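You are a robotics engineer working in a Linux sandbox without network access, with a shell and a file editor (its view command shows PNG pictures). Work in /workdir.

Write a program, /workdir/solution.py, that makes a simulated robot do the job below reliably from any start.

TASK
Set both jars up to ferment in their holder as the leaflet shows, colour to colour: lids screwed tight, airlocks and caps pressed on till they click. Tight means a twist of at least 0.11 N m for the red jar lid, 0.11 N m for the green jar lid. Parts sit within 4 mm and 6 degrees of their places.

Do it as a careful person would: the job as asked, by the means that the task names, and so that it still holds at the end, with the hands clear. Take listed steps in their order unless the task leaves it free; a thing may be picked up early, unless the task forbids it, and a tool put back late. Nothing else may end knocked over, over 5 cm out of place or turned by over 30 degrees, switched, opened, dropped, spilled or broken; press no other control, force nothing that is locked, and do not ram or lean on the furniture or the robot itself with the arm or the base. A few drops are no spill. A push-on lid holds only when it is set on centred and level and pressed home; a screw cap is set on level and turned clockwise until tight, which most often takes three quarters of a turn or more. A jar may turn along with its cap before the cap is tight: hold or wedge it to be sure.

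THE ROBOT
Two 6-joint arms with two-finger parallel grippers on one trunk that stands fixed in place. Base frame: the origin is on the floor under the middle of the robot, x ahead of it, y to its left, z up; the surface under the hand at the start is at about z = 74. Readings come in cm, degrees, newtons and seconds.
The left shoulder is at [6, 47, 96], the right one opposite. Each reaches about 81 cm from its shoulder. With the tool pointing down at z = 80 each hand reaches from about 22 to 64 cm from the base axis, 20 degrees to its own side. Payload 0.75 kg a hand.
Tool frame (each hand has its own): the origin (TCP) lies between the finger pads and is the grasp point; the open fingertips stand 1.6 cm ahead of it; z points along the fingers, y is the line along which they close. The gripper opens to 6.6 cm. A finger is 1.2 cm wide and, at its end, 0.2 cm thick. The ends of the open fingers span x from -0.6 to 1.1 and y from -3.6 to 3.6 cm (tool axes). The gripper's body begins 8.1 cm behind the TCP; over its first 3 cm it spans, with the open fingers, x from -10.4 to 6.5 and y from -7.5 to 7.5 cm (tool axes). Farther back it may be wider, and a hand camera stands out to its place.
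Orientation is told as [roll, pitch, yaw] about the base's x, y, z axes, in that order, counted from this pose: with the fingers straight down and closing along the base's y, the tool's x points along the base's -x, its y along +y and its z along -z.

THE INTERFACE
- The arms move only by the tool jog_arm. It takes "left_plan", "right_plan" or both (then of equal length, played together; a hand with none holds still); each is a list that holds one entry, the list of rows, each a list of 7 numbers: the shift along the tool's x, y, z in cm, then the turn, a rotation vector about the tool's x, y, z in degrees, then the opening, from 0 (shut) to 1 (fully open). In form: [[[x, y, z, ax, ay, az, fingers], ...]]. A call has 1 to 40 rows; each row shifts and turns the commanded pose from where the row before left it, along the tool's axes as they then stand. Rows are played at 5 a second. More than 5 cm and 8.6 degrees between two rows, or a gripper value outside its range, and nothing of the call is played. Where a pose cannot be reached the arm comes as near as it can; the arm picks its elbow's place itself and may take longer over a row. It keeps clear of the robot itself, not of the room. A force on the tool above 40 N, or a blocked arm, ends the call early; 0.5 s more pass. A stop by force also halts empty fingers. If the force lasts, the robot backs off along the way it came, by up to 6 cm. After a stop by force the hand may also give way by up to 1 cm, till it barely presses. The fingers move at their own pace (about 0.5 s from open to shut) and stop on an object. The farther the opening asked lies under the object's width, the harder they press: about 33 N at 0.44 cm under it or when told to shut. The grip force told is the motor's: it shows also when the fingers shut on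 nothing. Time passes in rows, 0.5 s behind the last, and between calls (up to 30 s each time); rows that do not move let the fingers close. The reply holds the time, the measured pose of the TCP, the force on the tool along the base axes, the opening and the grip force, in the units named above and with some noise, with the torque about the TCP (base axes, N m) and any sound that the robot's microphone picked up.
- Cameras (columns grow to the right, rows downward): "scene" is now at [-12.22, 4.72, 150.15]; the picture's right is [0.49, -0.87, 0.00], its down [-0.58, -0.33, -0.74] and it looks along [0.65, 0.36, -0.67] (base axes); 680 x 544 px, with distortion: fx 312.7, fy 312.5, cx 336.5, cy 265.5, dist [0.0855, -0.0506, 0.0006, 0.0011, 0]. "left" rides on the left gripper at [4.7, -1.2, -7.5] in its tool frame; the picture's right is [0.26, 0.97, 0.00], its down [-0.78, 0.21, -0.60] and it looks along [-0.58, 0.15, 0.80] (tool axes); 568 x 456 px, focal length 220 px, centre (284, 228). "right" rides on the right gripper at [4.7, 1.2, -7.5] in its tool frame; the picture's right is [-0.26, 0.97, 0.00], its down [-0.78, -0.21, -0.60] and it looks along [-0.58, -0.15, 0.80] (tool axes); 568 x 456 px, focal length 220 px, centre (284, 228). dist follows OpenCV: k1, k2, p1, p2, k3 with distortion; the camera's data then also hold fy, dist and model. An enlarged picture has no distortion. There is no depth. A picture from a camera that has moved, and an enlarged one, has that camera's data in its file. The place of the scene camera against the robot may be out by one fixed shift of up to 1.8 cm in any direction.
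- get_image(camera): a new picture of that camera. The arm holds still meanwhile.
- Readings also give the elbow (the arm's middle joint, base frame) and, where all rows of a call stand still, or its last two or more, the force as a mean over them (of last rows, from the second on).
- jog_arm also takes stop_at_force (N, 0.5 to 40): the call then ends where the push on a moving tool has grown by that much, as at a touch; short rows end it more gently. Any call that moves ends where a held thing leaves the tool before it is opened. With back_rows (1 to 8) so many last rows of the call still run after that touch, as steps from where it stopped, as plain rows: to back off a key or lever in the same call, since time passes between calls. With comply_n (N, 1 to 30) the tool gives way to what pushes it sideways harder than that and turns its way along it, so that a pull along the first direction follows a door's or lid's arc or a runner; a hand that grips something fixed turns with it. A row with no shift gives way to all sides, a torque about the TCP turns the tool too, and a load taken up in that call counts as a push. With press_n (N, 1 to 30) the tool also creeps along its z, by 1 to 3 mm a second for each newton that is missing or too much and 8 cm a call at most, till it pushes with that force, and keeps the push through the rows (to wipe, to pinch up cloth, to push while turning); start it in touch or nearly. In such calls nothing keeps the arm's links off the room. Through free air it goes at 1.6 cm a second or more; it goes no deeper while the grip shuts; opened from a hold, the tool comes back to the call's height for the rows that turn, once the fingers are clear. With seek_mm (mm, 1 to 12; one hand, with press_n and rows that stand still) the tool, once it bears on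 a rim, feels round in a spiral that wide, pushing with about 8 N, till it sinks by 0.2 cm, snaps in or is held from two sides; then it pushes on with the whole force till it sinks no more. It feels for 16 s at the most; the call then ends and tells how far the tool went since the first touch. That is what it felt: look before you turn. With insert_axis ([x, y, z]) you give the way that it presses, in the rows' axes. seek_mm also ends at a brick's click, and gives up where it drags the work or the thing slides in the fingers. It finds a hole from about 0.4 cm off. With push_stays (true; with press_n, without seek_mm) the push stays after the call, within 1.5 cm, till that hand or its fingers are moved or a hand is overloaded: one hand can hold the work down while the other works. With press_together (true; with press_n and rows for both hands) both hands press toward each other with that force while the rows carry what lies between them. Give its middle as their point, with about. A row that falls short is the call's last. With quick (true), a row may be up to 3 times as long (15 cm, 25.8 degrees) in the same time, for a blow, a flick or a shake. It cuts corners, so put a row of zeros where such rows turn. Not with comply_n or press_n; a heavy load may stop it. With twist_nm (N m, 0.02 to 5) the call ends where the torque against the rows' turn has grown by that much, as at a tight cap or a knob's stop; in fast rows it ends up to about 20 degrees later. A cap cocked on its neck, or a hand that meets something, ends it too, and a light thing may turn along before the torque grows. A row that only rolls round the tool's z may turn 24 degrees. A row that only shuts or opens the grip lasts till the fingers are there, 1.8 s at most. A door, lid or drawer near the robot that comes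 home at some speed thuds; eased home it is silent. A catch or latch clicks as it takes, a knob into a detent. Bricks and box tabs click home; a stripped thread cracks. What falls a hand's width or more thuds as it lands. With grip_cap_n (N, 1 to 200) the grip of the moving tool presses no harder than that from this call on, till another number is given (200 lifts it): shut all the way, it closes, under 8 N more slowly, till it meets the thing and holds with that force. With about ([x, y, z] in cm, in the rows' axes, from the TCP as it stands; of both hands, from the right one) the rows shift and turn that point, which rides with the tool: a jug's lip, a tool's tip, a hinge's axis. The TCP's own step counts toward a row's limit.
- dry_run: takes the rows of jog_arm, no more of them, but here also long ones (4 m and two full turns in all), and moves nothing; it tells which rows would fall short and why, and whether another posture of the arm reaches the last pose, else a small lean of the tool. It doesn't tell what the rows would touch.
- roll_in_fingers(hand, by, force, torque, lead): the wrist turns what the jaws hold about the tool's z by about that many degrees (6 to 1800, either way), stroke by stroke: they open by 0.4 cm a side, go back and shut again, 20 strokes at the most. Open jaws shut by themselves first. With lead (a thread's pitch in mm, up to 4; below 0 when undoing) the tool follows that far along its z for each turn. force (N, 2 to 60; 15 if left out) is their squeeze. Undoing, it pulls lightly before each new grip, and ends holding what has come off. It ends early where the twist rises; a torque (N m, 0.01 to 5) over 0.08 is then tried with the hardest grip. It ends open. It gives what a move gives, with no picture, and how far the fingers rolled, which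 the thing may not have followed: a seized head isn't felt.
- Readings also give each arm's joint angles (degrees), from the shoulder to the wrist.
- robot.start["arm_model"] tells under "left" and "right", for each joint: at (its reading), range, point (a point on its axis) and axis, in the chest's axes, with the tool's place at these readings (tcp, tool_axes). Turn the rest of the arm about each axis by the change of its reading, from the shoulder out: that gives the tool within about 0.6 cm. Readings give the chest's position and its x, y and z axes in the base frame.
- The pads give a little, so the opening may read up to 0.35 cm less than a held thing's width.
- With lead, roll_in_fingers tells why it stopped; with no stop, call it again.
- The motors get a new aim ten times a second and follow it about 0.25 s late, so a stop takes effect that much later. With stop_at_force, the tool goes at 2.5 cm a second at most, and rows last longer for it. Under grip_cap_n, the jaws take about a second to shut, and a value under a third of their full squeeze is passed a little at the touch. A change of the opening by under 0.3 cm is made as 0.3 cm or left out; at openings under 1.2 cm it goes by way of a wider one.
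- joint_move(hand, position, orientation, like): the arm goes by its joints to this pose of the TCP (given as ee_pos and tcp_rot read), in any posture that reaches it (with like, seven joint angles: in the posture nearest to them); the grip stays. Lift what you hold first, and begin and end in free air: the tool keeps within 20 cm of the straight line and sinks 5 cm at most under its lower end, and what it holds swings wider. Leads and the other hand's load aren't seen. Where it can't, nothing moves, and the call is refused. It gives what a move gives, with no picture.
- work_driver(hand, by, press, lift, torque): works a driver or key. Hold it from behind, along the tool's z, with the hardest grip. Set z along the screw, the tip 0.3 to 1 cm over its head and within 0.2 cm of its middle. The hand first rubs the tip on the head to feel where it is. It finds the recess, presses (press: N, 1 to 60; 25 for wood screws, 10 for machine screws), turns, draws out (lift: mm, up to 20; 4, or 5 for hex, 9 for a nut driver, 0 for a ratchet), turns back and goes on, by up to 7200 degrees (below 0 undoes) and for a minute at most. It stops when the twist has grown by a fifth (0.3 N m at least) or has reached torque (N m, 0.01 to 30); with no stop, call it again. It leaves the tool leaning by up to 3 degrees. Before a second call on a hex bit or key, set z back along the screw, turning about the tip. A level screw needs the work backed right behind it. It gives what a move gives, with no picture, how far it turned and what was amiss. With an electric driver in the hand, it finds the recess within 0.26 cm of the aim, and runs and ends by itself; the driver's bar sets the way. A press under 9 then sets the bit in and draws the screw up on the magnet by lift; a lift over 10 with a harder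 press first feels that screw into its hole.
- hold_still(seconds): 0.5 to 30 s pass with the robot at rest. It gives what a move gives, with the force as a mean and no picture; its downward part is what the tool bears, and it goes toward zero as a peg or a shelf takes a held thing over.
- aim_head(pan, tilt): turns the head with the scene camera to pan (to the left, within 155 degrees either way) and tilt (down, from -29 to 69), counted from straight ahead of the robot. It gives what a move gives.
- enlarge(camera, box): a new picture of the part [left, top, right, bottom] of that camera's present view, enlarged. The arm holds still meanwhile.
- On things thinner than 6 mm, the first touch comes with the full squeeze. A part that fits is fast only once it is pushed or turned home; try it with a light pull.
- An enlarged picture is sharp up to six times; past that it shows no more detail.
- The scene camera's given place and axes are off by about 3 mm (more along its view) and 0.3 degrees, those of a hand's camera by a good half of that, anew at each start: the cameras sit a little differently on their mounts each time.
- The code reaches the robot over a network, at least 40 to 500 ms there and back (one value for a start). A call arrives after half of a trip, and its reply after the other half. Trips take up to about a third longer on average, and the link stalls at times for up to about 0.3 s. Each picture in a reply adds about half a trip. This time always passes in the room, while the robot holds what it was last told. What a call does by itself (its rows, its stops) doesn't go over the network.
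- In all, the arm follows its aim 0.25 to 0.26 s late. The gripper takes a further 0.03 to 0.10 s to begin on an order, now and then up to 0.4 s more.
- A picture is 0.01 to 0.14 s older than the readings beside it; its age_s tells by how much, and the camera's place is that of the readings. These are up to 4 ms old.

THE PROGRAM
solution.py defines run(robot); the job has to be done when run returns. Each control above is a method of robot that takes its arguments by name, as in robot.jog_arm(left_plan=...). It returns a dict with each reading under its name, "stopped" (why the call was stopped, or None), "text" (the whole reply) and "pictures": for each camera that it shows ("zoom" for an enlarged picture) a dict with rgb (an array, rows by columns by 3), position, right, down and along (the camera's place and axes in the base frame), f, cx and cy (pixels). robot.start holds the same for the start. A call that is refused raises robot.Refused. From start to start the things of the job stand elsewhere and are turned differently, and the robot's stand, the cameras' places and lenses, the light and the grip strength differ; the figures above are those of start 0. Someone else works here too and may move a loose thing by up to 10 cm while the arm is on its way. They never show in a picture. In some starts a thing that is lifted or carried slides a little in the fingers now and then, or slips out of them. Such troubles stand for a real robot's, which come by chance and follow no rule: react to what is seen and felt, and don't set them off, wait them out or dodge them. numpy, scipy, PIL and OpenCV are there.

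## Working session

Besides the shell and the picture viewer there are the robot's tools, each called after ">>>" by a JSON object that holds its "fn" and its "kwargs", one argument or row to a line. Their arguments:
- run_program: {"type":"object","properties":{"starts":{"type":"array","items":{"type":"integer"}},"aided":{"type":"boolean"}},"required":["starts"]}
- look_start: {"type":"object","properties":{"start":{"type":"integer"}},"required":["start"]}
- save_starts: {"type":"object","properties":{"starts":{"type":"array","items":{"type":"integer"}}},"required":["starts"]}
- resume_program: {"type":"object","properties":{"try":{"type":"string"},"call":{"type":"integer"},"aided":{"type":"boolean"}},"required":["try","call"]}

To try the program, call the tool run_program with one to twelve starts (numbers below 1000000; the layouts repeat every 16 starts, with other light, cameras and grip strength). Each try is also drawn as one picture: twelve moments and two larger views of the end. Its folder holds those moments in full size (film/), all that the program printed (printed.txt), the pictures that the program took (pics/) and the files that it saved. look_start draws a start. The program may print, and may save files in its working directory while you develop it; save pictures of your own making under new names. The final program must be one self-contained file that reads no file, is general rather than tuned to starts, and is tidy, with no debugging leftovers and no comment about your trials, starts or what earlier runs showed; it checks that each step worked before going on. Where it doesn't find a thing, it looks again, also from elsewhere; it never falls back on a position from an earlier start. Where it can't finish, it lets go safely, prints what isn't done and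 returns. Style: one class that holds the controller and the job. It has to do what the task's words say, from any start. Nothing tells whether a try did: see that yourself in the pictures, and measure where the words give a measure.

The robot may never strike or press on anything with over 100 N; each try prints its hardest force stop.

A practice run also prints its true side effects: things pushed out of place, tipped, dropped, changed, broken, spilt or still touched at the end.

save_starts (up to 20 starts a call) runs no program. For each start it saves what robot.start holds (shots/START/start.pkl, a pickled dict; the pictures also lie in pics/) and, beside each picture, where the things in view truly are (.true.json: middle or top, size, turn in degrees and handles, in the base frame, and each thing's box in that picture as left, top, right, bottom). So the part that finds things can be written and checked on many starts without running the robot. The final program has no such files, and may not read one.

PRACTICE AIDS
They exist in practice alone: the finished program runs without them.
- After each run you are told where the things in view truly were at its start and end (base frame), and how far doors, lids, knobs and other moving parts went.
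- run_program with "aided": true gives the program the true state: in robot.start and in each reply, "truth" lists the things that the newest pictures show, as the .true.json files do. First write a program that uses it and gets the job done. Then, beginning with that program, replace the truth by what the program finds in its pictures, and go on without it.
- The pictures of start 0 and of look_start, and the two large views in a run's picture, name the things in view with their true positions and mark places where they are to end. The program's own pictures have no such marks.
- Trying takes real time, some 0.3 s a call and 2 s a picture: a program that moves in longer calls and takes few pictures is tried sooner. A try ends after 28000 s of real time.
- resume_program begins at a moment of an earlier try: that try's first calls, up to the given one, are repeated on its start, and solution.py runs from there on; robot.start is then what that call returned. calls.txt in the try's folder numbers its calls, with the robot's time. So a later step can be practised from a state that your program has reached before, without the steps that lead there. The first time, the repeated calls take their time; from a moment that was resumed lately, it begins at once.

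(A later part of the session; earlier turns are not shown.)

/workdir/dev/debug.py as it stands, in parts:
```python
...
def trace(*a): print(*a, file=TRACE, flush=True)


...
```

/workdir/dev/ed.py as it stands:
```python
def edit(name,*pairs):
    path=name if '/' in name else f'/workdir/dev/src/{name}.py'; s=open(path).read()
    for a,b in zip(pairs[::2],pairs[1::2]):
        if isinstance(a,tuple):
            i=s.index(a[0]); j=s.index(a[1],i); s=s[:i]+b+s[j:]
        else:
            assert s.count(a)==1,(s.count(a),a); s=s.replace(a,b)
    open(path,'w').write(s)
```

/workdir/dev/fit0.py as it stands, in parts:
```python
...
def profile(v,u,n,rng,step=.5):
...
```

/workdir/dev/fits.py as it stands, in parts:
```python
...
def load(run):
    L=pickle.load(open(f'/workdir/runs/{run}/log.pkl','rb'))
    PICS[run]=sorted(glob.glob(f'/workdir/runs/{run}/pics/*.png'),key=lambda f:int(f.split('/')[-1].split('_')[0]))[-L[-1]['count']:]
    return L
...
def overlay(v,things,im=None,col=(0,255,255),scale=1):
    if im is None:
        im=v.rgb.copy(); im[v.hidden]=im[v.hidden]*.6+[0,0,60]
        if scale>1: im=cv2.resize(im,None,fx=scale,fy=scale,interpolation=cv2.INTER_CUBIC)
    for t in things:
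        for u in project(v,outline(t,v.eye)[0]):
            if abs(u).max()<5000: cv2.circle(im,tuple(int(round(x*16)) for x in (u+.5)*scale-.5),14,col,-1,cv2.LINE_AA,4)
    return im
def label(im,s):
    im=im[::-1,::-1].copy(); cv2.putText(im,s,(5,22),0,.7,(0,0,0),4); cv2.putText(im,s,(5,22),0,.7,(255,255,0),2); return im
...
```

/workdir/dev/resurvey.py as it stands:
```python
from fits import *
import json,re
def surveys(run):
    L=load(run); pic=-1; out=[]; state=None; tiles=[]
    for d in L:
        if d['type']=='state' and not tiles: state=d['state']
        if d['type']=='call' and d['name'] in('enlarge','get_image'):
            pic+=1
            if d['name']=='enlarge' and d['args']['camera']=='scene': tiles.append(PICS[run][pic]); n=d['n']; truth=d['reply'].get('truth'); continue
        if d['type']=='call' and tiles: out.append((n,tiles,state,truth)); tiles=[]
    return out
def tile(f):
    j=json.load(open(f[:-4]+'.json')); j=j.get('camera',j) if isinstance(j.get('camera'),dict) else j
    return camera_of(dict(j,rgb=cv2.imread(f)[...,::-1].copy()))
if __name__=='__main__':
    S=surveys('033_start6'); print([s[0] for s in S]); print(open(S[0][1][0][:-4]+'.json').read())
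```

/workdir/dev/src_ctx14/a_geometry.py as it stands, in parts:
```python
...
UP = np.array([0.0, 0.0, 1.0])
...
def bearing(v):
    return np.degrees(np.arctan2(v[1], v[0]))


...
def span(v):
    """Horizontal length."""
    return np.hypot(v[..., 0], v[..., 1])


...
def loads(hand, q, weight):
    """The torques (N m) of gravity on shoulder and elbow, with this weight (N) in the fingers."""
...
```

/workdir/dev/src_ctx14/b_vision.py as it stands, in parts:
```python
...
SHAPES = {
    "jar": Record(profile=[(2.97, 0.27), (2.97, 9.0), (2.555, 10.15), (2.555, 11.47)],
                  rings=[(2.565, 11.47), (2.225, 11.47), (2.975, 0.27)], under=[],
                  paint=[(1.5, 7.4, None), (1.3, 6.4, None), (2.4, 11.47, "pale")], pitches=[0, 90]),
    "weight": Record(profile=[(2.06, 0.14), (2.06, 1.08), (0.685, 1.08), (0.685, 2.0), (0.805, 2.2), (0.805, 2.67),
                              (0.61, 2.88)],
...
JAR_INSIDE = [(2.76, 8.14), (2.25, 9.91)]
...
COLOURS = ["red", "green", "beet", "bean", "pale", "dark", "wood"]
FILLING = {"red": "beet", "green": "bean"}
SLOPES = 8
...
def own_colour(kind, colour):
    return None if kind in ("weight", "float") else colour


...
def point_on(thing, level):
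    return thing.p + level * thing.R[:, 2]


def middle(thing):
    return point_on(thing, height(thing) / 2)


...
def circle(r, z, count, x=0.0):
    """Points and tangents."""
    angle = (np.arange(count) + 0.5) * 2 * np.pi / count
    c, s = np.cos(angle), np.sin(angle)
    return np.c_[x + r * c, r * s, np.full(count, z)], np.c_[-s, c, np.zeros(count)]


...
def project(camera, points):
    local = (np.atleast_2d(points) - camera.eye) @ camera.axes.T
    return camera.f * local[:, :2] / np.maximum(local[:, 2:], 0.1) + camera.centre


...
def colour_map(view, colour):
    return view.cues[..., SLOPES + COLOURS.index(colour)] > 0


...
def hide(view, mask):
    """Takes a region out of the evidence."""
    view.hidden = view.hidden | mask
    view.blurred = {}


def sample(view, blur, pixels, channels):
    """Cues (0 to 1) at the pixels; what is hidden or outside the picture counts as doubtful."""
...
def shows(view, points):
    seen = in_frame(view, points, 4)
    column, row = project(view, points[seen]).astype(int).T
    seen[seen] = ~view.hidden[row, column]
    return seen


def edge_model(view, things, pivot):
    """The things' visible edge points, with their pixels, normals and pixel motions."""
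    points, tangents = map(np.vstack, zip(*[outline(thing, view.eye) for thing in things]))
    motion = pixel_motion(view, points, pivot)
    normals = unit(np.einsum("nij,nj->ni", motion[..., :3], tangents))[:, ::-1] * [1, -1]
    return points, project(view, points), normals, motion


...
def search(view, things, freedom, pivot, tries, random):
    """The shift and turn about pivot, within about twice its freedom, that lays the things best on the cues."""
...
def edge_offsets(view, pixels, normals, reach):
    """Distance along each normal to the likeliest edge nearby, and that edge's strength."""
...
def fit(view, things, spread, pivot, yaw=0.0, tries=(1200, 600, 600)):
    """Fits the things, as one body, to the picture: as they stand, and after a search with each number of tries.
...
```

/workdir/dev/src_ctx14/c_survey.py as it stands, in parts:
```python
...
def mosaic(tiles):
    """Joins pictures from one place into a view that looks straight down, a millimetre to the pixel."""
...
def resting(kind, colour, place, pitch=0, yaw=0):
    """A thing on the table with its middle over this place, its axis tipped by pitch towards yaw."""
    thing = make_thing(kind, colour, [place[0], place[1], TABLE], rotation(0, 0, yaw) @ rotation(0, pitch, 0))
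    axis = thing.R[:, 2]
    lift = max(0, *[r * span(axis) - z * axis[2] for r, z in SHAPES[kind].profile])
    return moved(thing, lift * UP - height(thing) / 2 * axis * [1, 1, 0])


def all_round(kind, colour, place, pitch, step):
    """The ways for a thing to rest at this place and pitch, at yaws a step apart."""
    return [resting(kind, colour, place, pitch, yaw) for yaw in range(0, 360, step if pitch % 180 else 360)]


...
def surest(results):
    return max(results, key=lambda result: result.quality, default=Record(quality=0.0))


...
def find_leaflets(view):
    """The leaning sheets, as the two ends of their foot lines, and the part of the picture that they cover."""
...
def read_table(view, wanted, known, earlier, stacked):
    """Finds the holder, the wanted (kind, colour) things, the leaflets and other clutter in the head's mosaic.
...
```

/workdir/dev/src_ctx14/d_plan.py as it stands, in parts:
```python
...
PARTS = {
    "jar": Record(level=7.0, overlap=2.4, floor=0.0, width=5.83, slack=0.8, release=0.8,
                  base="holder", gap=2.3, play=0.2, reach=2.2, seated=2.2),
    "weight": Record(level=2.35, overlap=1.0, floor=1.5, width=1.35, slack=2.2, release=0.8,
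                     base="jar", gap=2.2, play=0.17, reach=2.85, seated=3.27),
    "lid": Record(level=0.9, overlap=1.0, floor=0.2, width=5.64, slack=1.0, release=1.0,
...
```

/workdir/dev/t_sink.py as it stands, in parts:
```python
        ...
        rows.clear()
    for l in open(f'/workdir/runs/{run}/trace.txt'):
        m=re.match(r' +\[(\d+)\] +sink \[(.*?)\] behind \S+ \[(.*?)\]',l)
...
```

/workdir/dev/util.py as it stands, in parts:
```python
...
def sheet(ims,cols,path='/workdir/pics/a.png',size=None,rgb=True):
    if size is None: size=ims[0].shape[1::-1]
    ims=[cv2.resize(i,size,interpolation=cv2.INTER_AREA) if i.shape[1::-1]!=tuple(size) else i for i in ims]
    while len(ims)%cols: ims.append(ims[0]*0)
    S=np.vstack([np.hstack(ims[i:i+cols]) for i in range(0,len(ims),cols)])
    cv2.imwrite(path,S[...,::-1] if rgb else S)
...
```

View /workdir/pics/a.png

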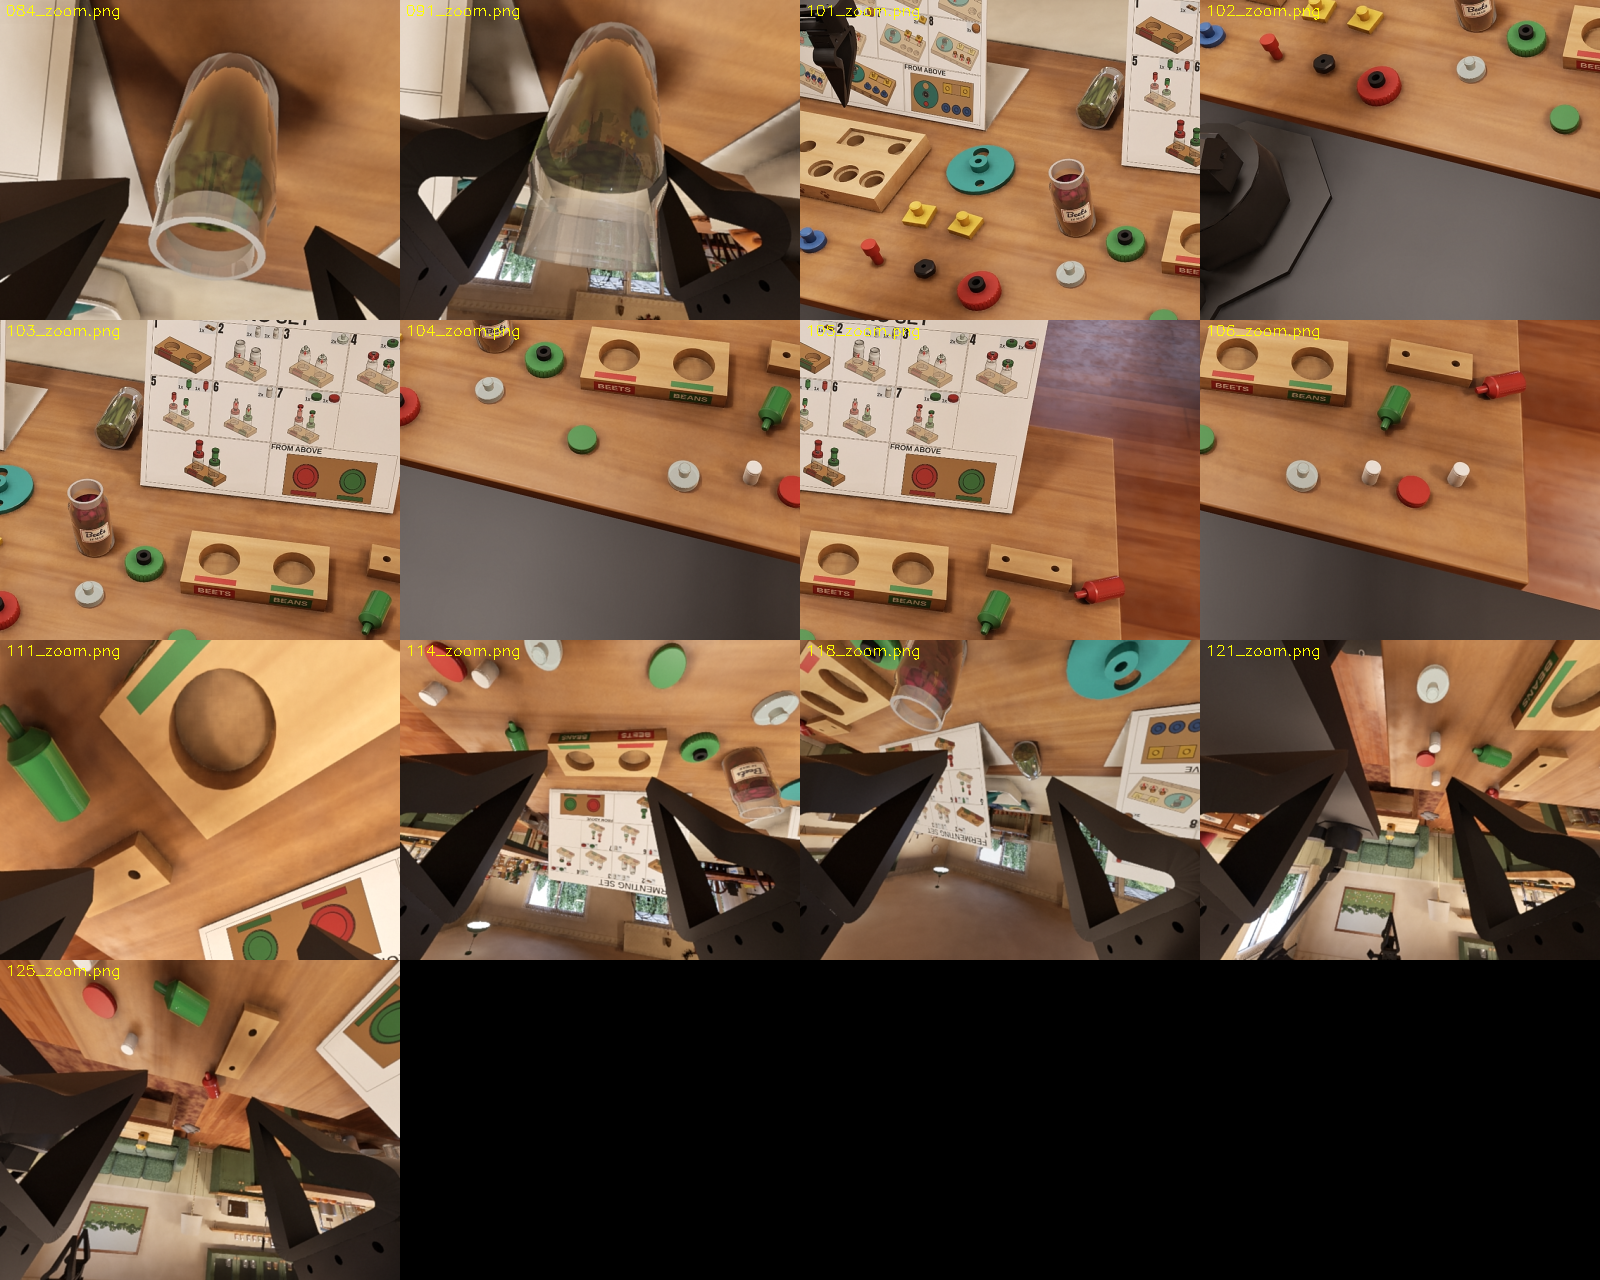

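```bash
cd /workdir/dev && cat > t_158.py <<'E'
from resurvey import *
P='/workdir/runs/061_start158/pics/'
def mos(first): return mosaic([tile(P+f'{k:03d}_zoom.png') for k in range(first,first+6)])
wanted=[(kind, own_colour(kind, colour)) for kind in PARTS for colour in FILLING]
st=lambda h:{'red':[],'green':[]}
v=mos(9); T=read_table(v,wanted,[],None,st); T.things=[T.holder]+T.things
print([(l.foot,l.half,bearing(l.R[:,0])) for l in T.leaflets],T.sag)
known=[t for t in T.things if t.kind in PARTS and (t.kind,t.colour)!=('jar','green')]
v2=mos(101); T2=read_table(v2,wanted,known,T,st); T2.things=[T2.holder]+T2.things
pickle.dump((T,T2),open('/tmp/t158.pkl','wb'))
im=overlay(v2,T2.things); 
v3=mos(101); v3.eye=v3.eye-T.sag*UP; hide(v3,find_leaflets(v3)[1])
for yaw in (0,-10,10,20):
    g=resting('jar','green',(73.7,40.7),90,yaw); r=fit(v3,[g],np.array([.5,.5,0,0,0,7]),middle(g),tries=[1200]); print(yaw,r.quality,middle(r.thing),bearing(r.thing.R[:,2]))
im2=overlay(v3,r.things); bean=(colour_map(v3,'bean')*255).astype(np.uint8)
cv2.imwrite('/workdir/pics/a.png',np.vstack([im[:500,100:900],im2[:300,100:900],np.dstack([bean]*3)[:300,100:900]])[...,::-1])
E
python3 t_158.py
```

```text
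     jar red q0.79 [46.04 35.74 79.73] 0 0
     jar green q0.80 [64.31 41.07 79.74] 0 0
     lid red q0.94 [29.86 44.13 75.45] 0 0
     lid green q0.95 [43.41 26.72 75.45] 0 0
     airlock red q0.95 [ 50.52 -21.67  75.65] 90 0
     airlock green q0.85 [42.32 -7.36 75.65] 90 0
     weight None q0.93 [29.66  2.83 75.44] 0 0
     weight None q0.91 [36.13 32.76 75.44] 0 0
     cap red q0.97 [ 31.07 -11.37  74.64] 0 0
     cap green q0.96 [31.46 17.28 74.64] 0 0
     float None q0.91 [ 34.5  -16.66  75.59] 0 0
     float None q0.89 [31.82 -5.77 75.59] 0 0
[(array([62.47, 12.17, 74.  ]), np.float64(21.215925199587293), np.float64(6.000000000000001)), (array([62.34, 66.15, 74.  ]), np.float64(6.515898311380742), np.float64(1.5000000000000002))] -0.7137620538500187
     jar green q0.60 [73.45 37.33 76.97] 90 0
0 0.6285253341843067 [73.27 41.17 76.97] 0.28054578983876916
-10 0.6261618257572239 [73.27 41.17 76.97] 0.16313874763030728
10 0.6068790454316867 [73.26 41.18 76.97] 0.4465797964222211
20 0.6046102379807238 [73.26 41.18 76.97] 0.6268209376201173
```

View /workdir/pics/a.png

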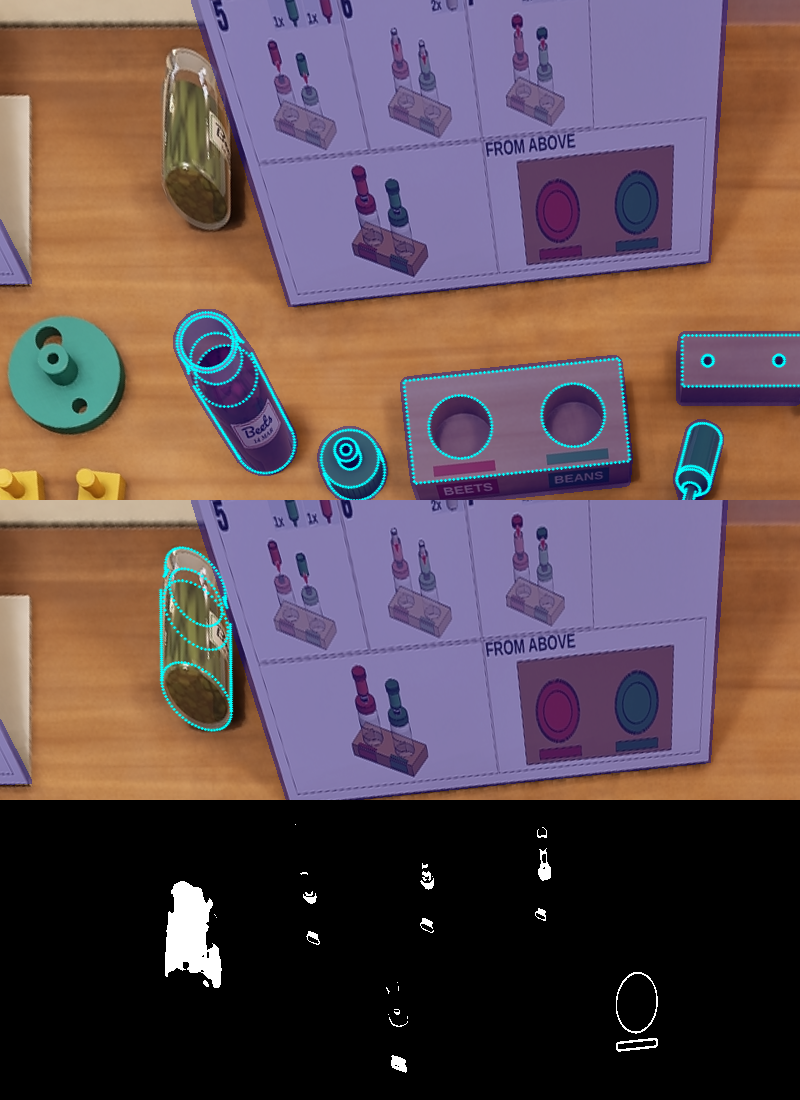

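```bash
cd /workdir/dev && cat t_lying.py x6.py t_right.py; ls -d ../runs/03[89]* ../runs/04[0-8]* | xargs -n1 basename | tr '\n' ' '; grep -lE "jar (red|green) q0\.[0-9]+ \[.*\] 90 " ../runs/*/trace.txt | cut -d/ -f3 | tr '\n' ' '
```

```text
# per-ring and per-paint hit rates of lying jars in hand views
from fits import *
E={};P={}
for run in ['047_start82','047_start83','047_start84','047_start85','040_start49','040_start50','040_start52','041_start49','041_start50','041_start52']:
    F=[d for d in load(run) if d['type']=='fit' and d['things'][0].kind=='jar' and len(d['things'])==1 and is_lying(d['out'][0])]
    groups={}
    for d in F: groups.setdefault((d['n'],tuple(d['cam']['q'])),[]).append(d)
    for (n,q),D in groups.items():
        d=dict(max(D,key=lambda d:d['quality']))
        if d['tries']==[1500]:
            qs=[k[1] for k in groups if k[0]==n]; d['pic']-=len(qs)-1-qs.index(q)
        if d['quality']<.48: continue
        v=view_of(run,d); t=d['out'][0]; pts,px,nn,_=edge_model(v,[t],t.p); s=shows(v,pts); off,st=edge_offsets(v,px[s],nn[s],1.5); met=(abs(off)<1.3)&(st>.03)
        loc=(pts[s]-t.p)@t.R; o=[]
        rings=SHAPES['jar'].rings+JAR_INSIDE; used=np.zeros(len(loc),bool)
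        for r,z in rings:
            m=(abs(span(loc)-r)<.004)&(abs(loc[:,2]-z)<.004); used|=m
            if m.sum(): E.setdefault((r,z),[]).append((met[m].mean(),m.sum()))
        E.setdefault('side',[]).append((met[~used].mean(),(~used).sum()))
        own=FILLING[t.colour]
        for r,z,c in [(r,z,None) for r in(1.0,1.8) for z in(0.6,1.2,1.9,3,4.5,6,7.5,8.5)]+[(r,z,'pale') for r in(1.0,1.6,2.2) for z in(10.3,10.7,11.2)]:
            sp=circle(r,z,14)[0]@t.R.T+t.p; s2=shows(v,sp)
            if s2.any(): P.setdefault((r,z,c or own),[]).append(sample(v,1.5,project(v,sp[s2]),SLOPES+COLOURS.index(c or own)).mean())
        print(run[-2:],n,t.colour,'%.2f'%d['quality'],end=' | ')
print()
for k,x in E.items(): print(k,np.mean(x,0))
for k,x in sorted(P.items(),key=lambda k:(k[0][2],k[0][:2])): print(k,'%.2f min %.2f'%(np.mean(x),np.min(x)),end=' ; ')


# test: the farther jar is tipped over, away from the robot, before the first step; the run ends after the jars
def tip(self, part):
    arm = self.left
    self.set_fingers(arm, 1.0)
    for turn in (0, 15, -15, 30, -30):
        az = bearing(part.p - SHOULDER['left']) + turn; R = tool_axes(az, 45); h = heading(az)
        if room_to(self.world, part.p + np.outer([4, 8, 12, 15], h) + 2 * UP, [part]) > 3.2: break
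    p = part.p + 10.8 * UP - 5.5 * h
    self.travel(arm, joints_for(arm, p + 4 * UP, R)); self.slide(arm, p, R); self.slide(arm, p + 7.5 * h, R, step=0.5)
    self.shift(arm, 4 * UP - 5 * h); self.set_fingers(arm, FULL_OPENING)
    raise RuntimeError('TEST tipped ' + name_of(part))
_fetch = Fermenter.fetch
def fetch(self):
    s = self.step
    if s.attempts == 1 and s.kind == 'jar' and not hasattr(s, 'tested'):
        s.tested = True
        tip(self, [p for p in self.loose if (p.kind, p.colour) == (s.kind, s.colour)][0])
    return _fetch(self)
Fermenter.fetch = fetch
_acc = Fermenter.accomplish
Fermenter.accomplish = lambda self, kind, colour: kind == 'jar' and _acc(self, kind, colour)
# offline: share of randomly fallen jars (or KIND) that can be righted directly / by way of another place
import sys,pickle,glob,time,numpy as np
exec(''.join(open(f).read() for f in sorted(glob.glob('/workdir/dev/src/*.py')))); note=lambda *a:None
KIND=sys.argv[1]; rng=np.random.default_rng(int(sys.argv[2])); n=int(sys.argv[3]); out=[]
for run in sorted(glob.glob('/workdir/runs/045_*'))+sorted(glob.glob('/workdir/runs/043_*')):
    S=[d for d in pickle.load(open(run+'/log.pkl','rb')) if d['type']=='state' and d['step'][0]==KIND]
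    for _ in range(n):
        d=S[rng.integers(len(S))]; s=pickle.loads(d['state']); w=s['world']
        parts=[t for t in s['loose'] if (t.kind,t.colour)==(KIND,own_colour(*d['step']))]
        if not parts: continue
        part=parts[0]; rest=without(w,part)
        for _ in range(200):
            c=part.p+(s['holder'].p-part.p)*rng.uniform(0,.4)+np.r_[rng.normal(0,7,2),0]
            t=resting(KIND,part.colour,c,rng.choice(SHAPES[KIND].pitches[1:]),rng.uniform(0,360))
            if room_to(rest,surroundings(t,0))>0.0 and room_to(rest,middle(t)[None])>radius(t) and 25<c[0]<80: break
        w2=with_things(rest,rest.things+[t]); t0=time.time(); plan=plan_righting(s['arms'],w2,t)
        rel=(bearing(t.R[:,2])-bearing(middle(t)-SHOULDER['left'])+180)%360-180
        G=ferry_grasps(s['arms'],w2,t)
        print(run[-11:],'D %.0f'%span(middle(t)-SHOULDER['left']),'rel %4.0f'%rel,'pitch %.0f'%pitch_of(t),'room %.1f'%room_to(rest,surroundings(t,0)),'right %.1f'%plan.cost,'(%.0f)'%pitch_of(plan.spot) if plan.cost<np.inf else '','ferry grasp %.1f'%cheapest(G).cost,'%.1fs'%(time.time()-t0),flush=True)
        out.append((plan.cost,cheapest(G).cost))
o=np.array(out); print('direct',np.mean(o[:,0]<np.inf),'direct<12',np.mean(o[:,0]<12),'any grasp',np.mean(o.min(1)<np.inf))
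038_start47 038_start48 038_start49 038_start50 038_start51 038_start54 039_start47 039_start48 039_start50 039_start51 040_start49 040_start50 040_start52 041_start49 041_start50 041_start52 042_start50 042_start53 042_start55 043_start56 043_start57 043_start58 043_start59 043_start60 043_start61 043_start62 043_start63 044_start64 044_start65 044_start69 045_start70 045_start71 045_start72 045_start73 045_start74 045_start75 045_start76 045_start77 045_start78 045_start79 045_start80 045_start81 046_start100 046_start101 046_start102 046_start103 046_start104 046_start105 046_start106 046_start107 046_start108 046_start109 046_start110 046_start111 047_start82 047_start83 047_start84 047_start85 048_start84 048_start86 048_start87 048_start88 048_start89 048_start93 041_start49 041_start50 041_start52 047_start82 047_start83 047_start84 047_start85 048_start84 048_start86 048_start87 048_start88 048_start89 048_start93 050_start131 
```

```bash
cd /workdir/dev && cat > t_set.py <<'E'
# collects head mosaics with a lying jar -> /tmp/lying.pkl
from resurvey import *
import os
out=[]
def prep(tiles,sag):
    v=mosaic([tile(f) for f in tiles]); v.eye=v.eye-sag*UP; hide(v,find_leaflets(v)[1]); return v
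for run in '041_start49 041_start50 041_start52 047_start82 047_start83 047_start84 047_start85 048_start84 048_start86 048_start87 048_start88 048_start89 048_start93 050_start131'.split():
    L=load(run); st=pickle.loads([d for d in L if d['type']=='state'][0]['state']); sag=st['world'].sag
    tr=open(f'/workdir/runs/{run}/trace.txt').read(); seen=[]
    for n,tiles,state,truth in surveys(run):
        m=re.search(r'\[%d\] jar (red|green) q(0\.\d+) \[(.*?)\] 90 '%n,tr)
        if m:
            c=np.array(m[3].split(),float)
            if any(span(c-s)<2 for s in seen): continue
            seen.append(c); out.append((run,n,m[1],tiles,sag,c)); print(run,n,m[1],m[2],c)
P='/workdir/runs/061_start158/pics/'
out.append(('061_start158',84,'green',[P+f'{k:03d}_zoom.png' for k in range(101,107)],-0.71,np.array([73.3,41.2,77])))
pickle.dump(out,open('/tmp/lying.pkl','wb'))
E
python3 t_set.py; grep -c "" ../runs/046_start109/calls.txt; ls ../runs/046_start109/pics | grep scene.png | tr '\n' ' '; ls ../runs/061_start158/pics | grep scene.png | tr '\n' ' '
```

```text
041_start49 85 green 0.72 [52.06 38.58 76.97]
041_start50 85 green 0.82 [34.46 27.53 76.97]
041_start50 190 red 0.76 [37.83  7.79 76.97]
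041_start52 83 green 0.75 [52.56 23.   76.97]
047_start82 77 green 0.73 [42.97 21.35 76.97]
047_start82 180 red 0.77 [ 26.89 -10.12  76.97]
047_start83 76 red 0.64 [61.08 23.67 76.97]
047_start83 94 red 0.62 [56.28 27.8  76.97]
047_start84 76 green 0.65 [64.05 36.41 76.97]
047_start84 94 green 0.68 [60.73 36.25 76.97]
047_start84 112 green 0.32 [45.39  2.05 76.97]
047_start84 417 red 0.89 [38.63 -1.85 76.97]
047_start84 453 green 0.29 [43.56 -2.78 76.97]
047_start85 77 green 0.68 [61.43 46.04 76.97]
047_start85 95 green 0.68 [58.2  46.24 76.97]
047_start85 235 red 0.72 [55.35 19.55 76.97]
048_start84 76 green 0.65 [63.96 36.42 76.97]
048_start84 94 green 0.68 [60.63 36.25 76.97]
048_start84 233 red 0.83 [36.76 -1.18 76.97]
048_start86 77 red 0.69 [48.34 27.32 76.97]
048_start86 181 green 0.66 [62.82 39.98 76.97]
048_start86 199 green 0.76 [59.62 40.63 76.97]
048_start86 234 green 0.65 [45.87 27.15 76.97]
048_start87 77 red 0.72 [57.32 30.49 76.97]
048_start87 106 red 0.75 [58.97 32.06 76.97]
048_start87 211 green 0.65 [65.05 46.02 76.97]
048_start87 229 green 0.76 [61.74 46.   76.97]
048_start87 264 green 0.60 [54.29 32.73 76.97]
048_start88 78 red 0.78 [60.1  22.67 76.97]
048_start88 113 red 0.68 [51.75 29.87 76.97]
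048_start88 216 green 0.85 [41.09  1.8  76.97]
048_start89 144 red 0.33 [52.86 13.58 76.97]
048_start93 146 red 0.75 [58.64 17.07 76.97]
050_start131 150 green 0.64 [70.42 42.06 76.97]
050_start131 183 green 0.62 [52.29 29.86 76.97]
486
000_scene.png 008_scene.png 100_scene.png 117_scene.png 134_scene.png 150_scene.png 166_scene.png 182_scene.png 198_scene.png 214_scene.png 000_scene.png 008_scene.png 100_scene.png 159_scene.png 175_scene.png 244_scene.png 312_scene.png 378_scene.png 444_scene.png 497_scene.png 
```

```bash
cd /workdir/dev && cat > t_set2.py <<'E'
from resurvey import *
D=[d for d in pickle.load(open('/tmp/lying.pkl','rb')) if d[1] not in (112,453,144)]
P0='/workdir/runs/046_start109/pics/'
V=[]
for run,n,colour,tiles,sag,c in D:
    v=mosaic([tile(f) for f in tiles]); v.eye=v.eye-sag*UP; hide(v,find_leaflets(v)[1])
    r=surest(fit(v,[g],np.array([.5,.5,0,0,0,7]),middle(g),tries=[1200]) for g in all_round('jar',colour,c,90,15))
    v.blurred={}; V.append((run,n,v,r.thing,r.quality))
pickle.dump(V,open('/tmp/lying_views.pkl','wb'))
E={};P={};ims=[]
for run,n,v,t,q in V:
    pts,px,nn,_=edge_model(v,[t],t.p); s=shows(v,pts); off,st=edge_offsets(v,px[s],nn[s],1.5); met=(abs(off)<1.3)&(st>.03)
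    loc=(pts[s]-t.p)@t.R; used=np.zeros(len(loc),bool)
    for r,z in SHAPES['jar'].rings+JAR_INSIDE:
        m=(abs(span(loc)-r)<.004)&(abs(loc[:,2]-z)<.004); used|=m
        if m.sum(): E.setdefault((r,z),[]).append((met[m].mean(),m.sum()))
    E.setdefault('side',[]).append((met[~used].mean(),(~used).sum()))
    own=FILLING[t.colour]
    for r,z,c in [(r,z,None) for r in(1.0,1.8) for z in(1.2,1.9,3,4.5,6,7.5,8.5)]+[(r,z,'pale') for r in(1.6,) for z in(10.3,10.7,11.2)]:
        sp=circle(r,z,14)[0]@t.R.T+t.p; s2=shows(v,sp)
        if s2.any(): P.setdefault((r,z,c or own),[]).append(sample(v,1.5,project(v,sp[s2]),SLOPES+COLOURS.index(c or own)).mean())
    u=project(v,middle(t))[0].astype(int); im=np.pad(v.rgb,((90,90),(90,90),(0,0)))[u[1]:u[1]+180,u[0]:u[0]+180].copy(); cv2.putText(im,f'{run[-3:]} {n} {q:.2f} {bearing(t.R[:,2]):.0f}',(2,12),0,.4,(255,255,0)); ims.append(im)
sheet(ims,8)
for k,x in E.items(): print(k,np.mean(x,0))
for k,x in sorted(P.items(),key=lambda k:(k[0][2],k[0][:2])): print(k,'%.2f min %.2f'%(np.mean(x),np.min(x)),end=' ; ')
E
time python3 t_set2.py
```

```text
(2.565, 11.47) [ 0.8  37.16]
(2.975, 0.27) [ 0.55 56.67]
(2.76, 8.14) [ 0.64 47.75]
(2.25, 9.91) [ 0.67 47.66]
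side [  0.75 105.18]
(2.225, 11.47) [ 0.46 64.  ]
(1.0, 1.2, 'bean') 0.47 min 0.00 ; (1.0, 1.9, 'bean') 0.63 min 0.23 ; (1.0, 3, 'bean') 0.84 min 0.58 ; (1.0, 4.5, 'bean') 0.85 min 0.00 ; (1.0, 6, 'bean') 0.82 min 0.00 ; (1.0, 7.5, 'bean') 0.82 min 0.43 ; (1.0, 8.5, 'bean') 0.65 min 0.00 ; (1.8, 1.2, 'bean') 0.55 min 0.25 ; (1.8, 1.9, 'bean') 0.68 min 0.44 ; (1.8, 3, 'bean') 0.80 min 0.66 ; (1.8, 4.5, 'bean') 0.83 min 0.02 ; (1.8, 6, 'bean') 0.81 min 0.03 ; (1.8, 7.5, 'bean') 0.78 min 0.47 ; (1.8, 8.5, 'bean') 0.58 min 0.00 ; (1.0, 1.2, 'beet') 0.71 min 0.13 ; (1.0, 1.9, 'beet') 0.77 min 0.43 ; (1.0, 3, 'beet') 0.74 min 0.21 ; (1.0, 4.5, 'beet') 0.74 min 0.04 ; (1.0, 6, 'beet') 0.84 min 0.00 ; (1.0, 7.5, 'beet') 0.90 min 0.58 ; (1.0, 8.5, 'beet') 0.78 min 0.24 ; (1.8, 1.2, 'beet') 0.69 min 0.34 ; (1.8, 1.9, 'beet') 0.79 min 0.53 ; (1.8, 3, 'beet') 0.76 min 0.33 ; (1.8, 4.5, 'beet') 0.71 min 0.02 ; (1.8, 6, 'beet') 0.77 min 0.00 ; (1.8, 7.5, 'beet') 0.82 min 0.56 ; (1.8, 8.5, 'beet') 0.67 min 0.31 ; (1.6, 10.3, 'pale') 0.63 min 0.01 ; (1.6, 10.7, 'pale') 0.73 min 0.07 ; (1.6, 11.2, 'pale') 0.75 min 0.05 ; 
real	0m57.743s
user	1m42.009s
sys	0m3.644s
```

View /workdir/pics/a.png

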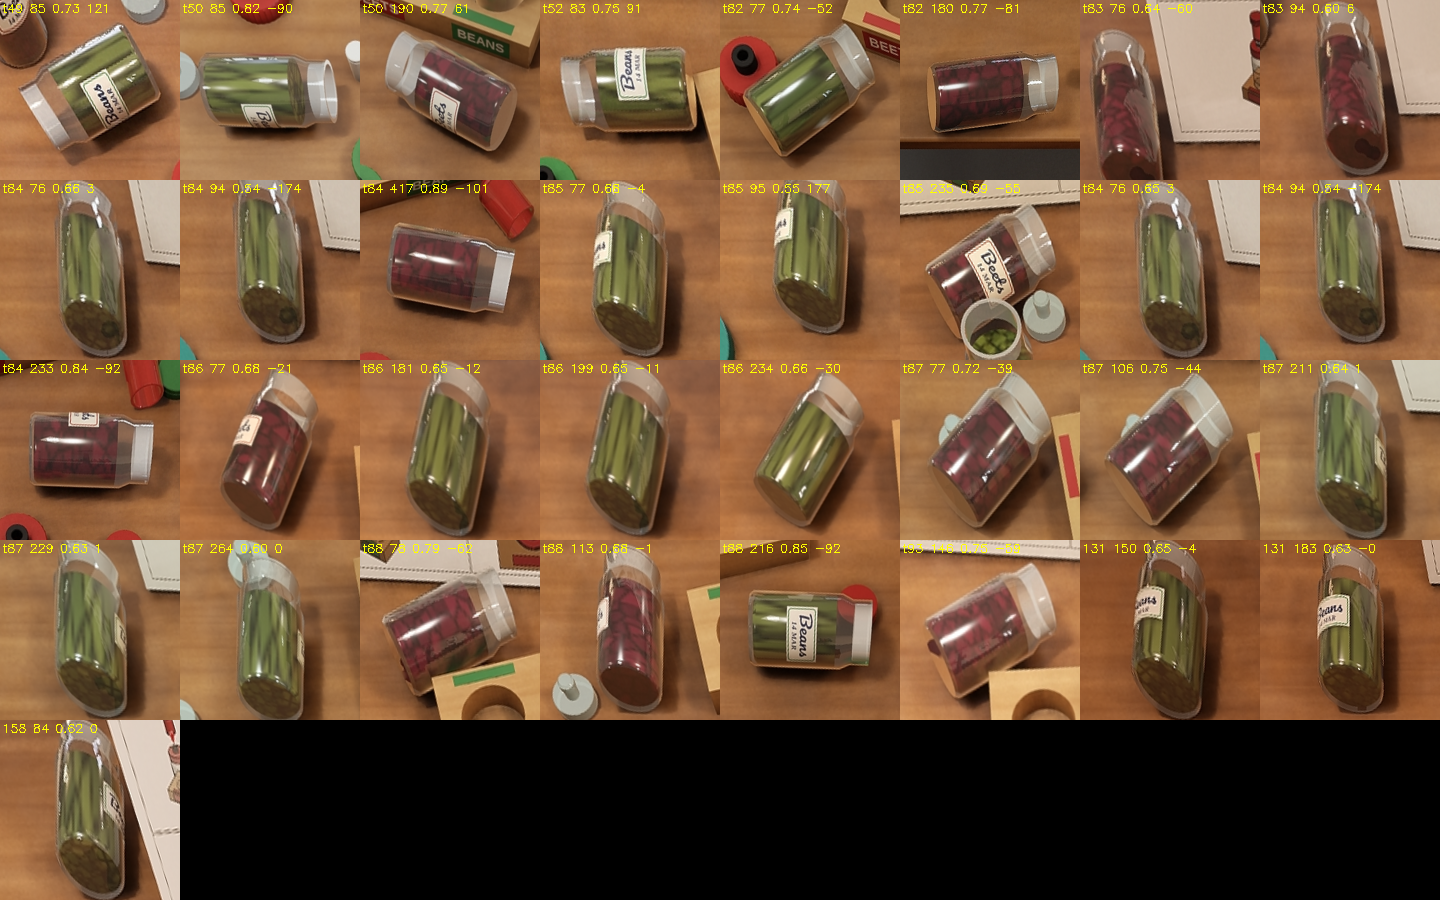

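```bash
cd /workdir/dev && python3 - <<'E'
from ed import edit
edit('b_vision','''# The colours of a jar on its side, clear of its label.
JAR_SIDE = [(1.8, 1.2, None), (1.8, 1.9, None), (1.8, 7.5, None), (1.6, 10.7, "pale")]''','''# The colours of a jar on its side, clear of its label and of its dull foot.
JAR_SIDE = [(1.8, 2.4, None), (1.0, 3.0, None), (1.8, 7.3, None), (1.0, 7.3, None), (1.6, 10.9, "pale")]''')
edit('c_survey','''        forms = [(thing, tint, (point_on(thing, 1.5) if kind == "jar" else middle(thing)) - centre)
                 for thing in all_round(kind, colour, centre, pitch, 12)]''','''        levels = (2.7, 7.3) if kind == "jar" else [SHAPES[kind].profile[-1][1] / 2]
        forms = [(thing, tint, point_on(thing, level) - centre)
                 for thing in all_round(kind, colour, centre, pitch, 12) for level in levels]''')
E
cat > t_set3.py <<'E'
from resurvey import *
import time
V=pickle.load(open('/tmp/lying_views.pkl','rb'))
old={}; exec(''.join(open(f).read() for f in sorted(glob.glob('/workdir/dev/src_ctx14/*.py'))),old)
ims=[]
for run,n,v,t,q in V:
    s=f'{run[-3:]} {n:3d}'
    for g in (old,globals()):
        t0=time.time(); a=g['spot'](v,'jar',t.colour,90); b=g['spot'](v,'jar',t.colour,0)
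        s+=f" | {a.quality:.2f} off {span(middle(a.thing)-middle(t)):4.1f} yaw {bearing(a.thing.R[:,2]):4.0f} up {b.quality:.2f} ({span(middle(b.thing)-middle(t)):4.1f}) {time.time()-t0:.1f}s"
    print(s,flush=True)
    u=project(v,middle(a.thing))[0].astype(int); v.hidden=v.hidden&False; im=np.pad(overlay(v,a.things),((100,100),(100,100),(0,0)))[u[1]:u[1]+200,u[0]:u[0]+200].copy(); cv2.putText(im,f'{run[-3:]} {n} {a.quality:.2f}',(2,12),0,.4,(255,255,0)); ims.append(im)
sheet(ims,7)
E
python3 t_set3.py
```

```text
t49  85 | 0.73 off  0.0 yaw  121 up 0.42 ( 3.2) 0.8s | 0.74 off  0.0 yaw  121 up 0.42 ( 3.2) 0.8s
t50  85 | 0.82 off  0.0 yaw  -91 up 0.44 ( 3.2) 0.7s | 0.81 off  0.0 yaw  -91 up 0.44 ( 3.2) 0.7s
t50 190 | 0.76 off  0.0 yaw   61 up 0.48 ( 4.1) 0.8s | 0.77 off  0.0 yaw   61 up 0.48 ( 4.1) 0.8s
t52  83 | 0.75 off  0.0 yaw   91 up 0.48 ( 5.8) 0.7s | 0.74 off  0.0 yaw   91 up 0.48 ( 5.8) 0.7s
t82  77 | 0.74 off  0.0 yaw  -53 up 0.69 (21.7) 0.8s | 0.73 off  0.0 yaw  -52 up 0.69 (21.7) 0.8s
t82 180 | 0.77 off  0.0 yaw  -82 up 0.50 ( 3.2) 0.7s | 0.77 off  0.2 yaw  -83 up 0.50 ( 3.2) 0.8s
t83  76 | 0.64 off  0.0 yaw  -60 up 0.47 ( 7.6) 0.7s | 0.68 off  5.1 yaw    6 up 0.47 ( 7.6) 0.8s
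t83  94 | 0.65 off  5.1 yaw  -60 up 0.47 ( 3.8) 0.7s | 0.68 off  0.0 yaw    6 up 0.47 ( 3.8) 0.8s
t84  76 | 0.65 off  0.0 yaw    3 up 0.48 ( 4.1) 0.7s | 0.73 off  0.0 yaw    3 up 0.48 ( 4.1) 0.7s
t84  94 | 0.66 off  1.4 yaw    3 up 0.49 ( 4.5) 0.7s | 0.73 off  1.4 yaw    3 up 0.49 ( 4.5) 0.7s
t84 417 | 0.89 off  0.0 yaw -101 up 0.47 ( 3.1) 0.8s | 0.87 off  0.0 yaw -101 up 0.47 ( 3.1) 0.9s
t85  77 | 0.68 off  0.0 yaw   -3 up 0.44 ( 4.2) 0.7s | 0.76 off  0.0 yaw   -3 up 0.44 ( 4.2) 0.8s
t85  95 | 0.68 off  2.2 yaw   -3 up 0.44 ( 4.5) 0.8s | 0.76 off  2.2 yaw   -3 up 0.44 ( 4.5) 0.8s
t85 235 | 0.69 off  0.0 yaw  -55 up 0.45 ( 5.8) 0.8s | 0.67 off  0.0 yaw  -55 up 0.45 ( 5.8) 0.8s
t84  76 | 0.65 off  0.0 yaw    3 up 0.48 ( 5.7) 0.7s | 0.72 off  0.0 yaw    3 up 0.48 ( 5.7) 0.7s
t84  94 | 0.65 off  1.5 yaw    3 up 0.50 ( 3.8) 0.7s | 0.72 off  1.4 yaw    3 up 0.50 ( 3.8) 0.8s
t84 233 | 0.83 off  0.0 yaw  -92 up 0.46 ( 3.3) 0.7s | 0.83 off  0.0 yaw  -92 up 0.46 ( 3.3) 0.8s
t86  77 | 0.69 off  0.0 yaw  -21 up 0.46 (49.5) 0.7s | 0.74 off  0.0 yaw  -21 up 0.46 (49.5) 0.9s
t86 181 | 0.66 off  0.1 yaw  -11 up 0.42 ( 6.1) 0.8s | 0.72 off  0.0 yaw  -11 up 0.42 ( 6.1) 0.8s
t86 199 | 0.65 off  0.1 yaw  -11 up 0.42 ( 6.2) 0.8s | 0.72 off  0.1 yaw  -11 up 0.42 ( 6.2) 0.8s
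t86 234 | 0.65 off  0.0 yaw  -30 up 0.41 ( 2.9) 0.7s | 0.70 off  0.0 yaw  -30 up 0.41 ( 2.9) 0.8s
t87  77 | 0.72 off  0.0 yaw  -39 up 0.45 ( 6.8) 0.8s | 0.76 off  0.0 yaw  -39 up 0.45 ( 6.8) 0.9s
t87 106 | 0.75 off  0.0 yaw  -44 up 0.46 ( 3.5) 0.9s | 0.76 off  0.0 yaw  -44 up 0.46 ( 3.5) 1.0s
t87 211 | 0.65 off  0.0 yaw    1 up 0.45 ( 5.7) 0.8s | 0.72 off  0.0 yaw    1 up 0.45 ( 5.7) 0.9s
t87 229 | 0.65 off  0.1 yaw    1 up 0.45 ( 4.8) 0.8s | 0.73 off  0.1 yaw    1 up 0.45 ( 4.8) 0.9s
t87 264 | 0.59 off  0.1 yaw    1 up 0.49 ( 4.6) 0.8s | 0.70 off  1.1 yaw   -1 up 0.49 ( 4.6) 0.9s
t88  78 | 0.78 off  0.0 yaw  -62 up 0.57 ( 3.1) 0.7s | 0.78 off  0.0 yaw  -62 up 0.57 ( 3.1) 0.8s
t88 113 | 0.68 off  0.0 yaw   -1 up 0.50 ( 3.3) 0.7s | 0.75 off  0.0 yaw   -1 up 0.50 ( 3.3) 0.8s
t88 216 | 0.85 off  0.0 yaw  -92 up 0.47 ( 4.0) 0.7s | 0.85 off  0.0 yaw  -92 up 0.47 ( 4.0) 0.8s
t93 146 | 0.75 off  0.0 yaw  -59 up 0.47 ( 2.6) 0.8s | 0.76 off  0.0 yaw  -59 up 0.47 ( 2.6) 0.9s
131 150 | 0.64 off  0.0 yaw   -4 up 0.47 ( 5.6) 0.8s | 0.70 off  0.0 yaw   -4 up 0.47 ( 5.6) 0.7s
131 183 | 0.62 off  0.0 yaw   -0 up 0.52 ( 4.9) 0.7s | 0.68 off  0.0 yaw   -0 up 0.52 ( 4.9) 0.7s
158  84 | 0.61 off  3.8 yaw -101 up 0.43 ( 7.5) 0.7s | 0.69 off  0.0 yaw    0 up 0.43 ( 7.5) 0.7s
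```

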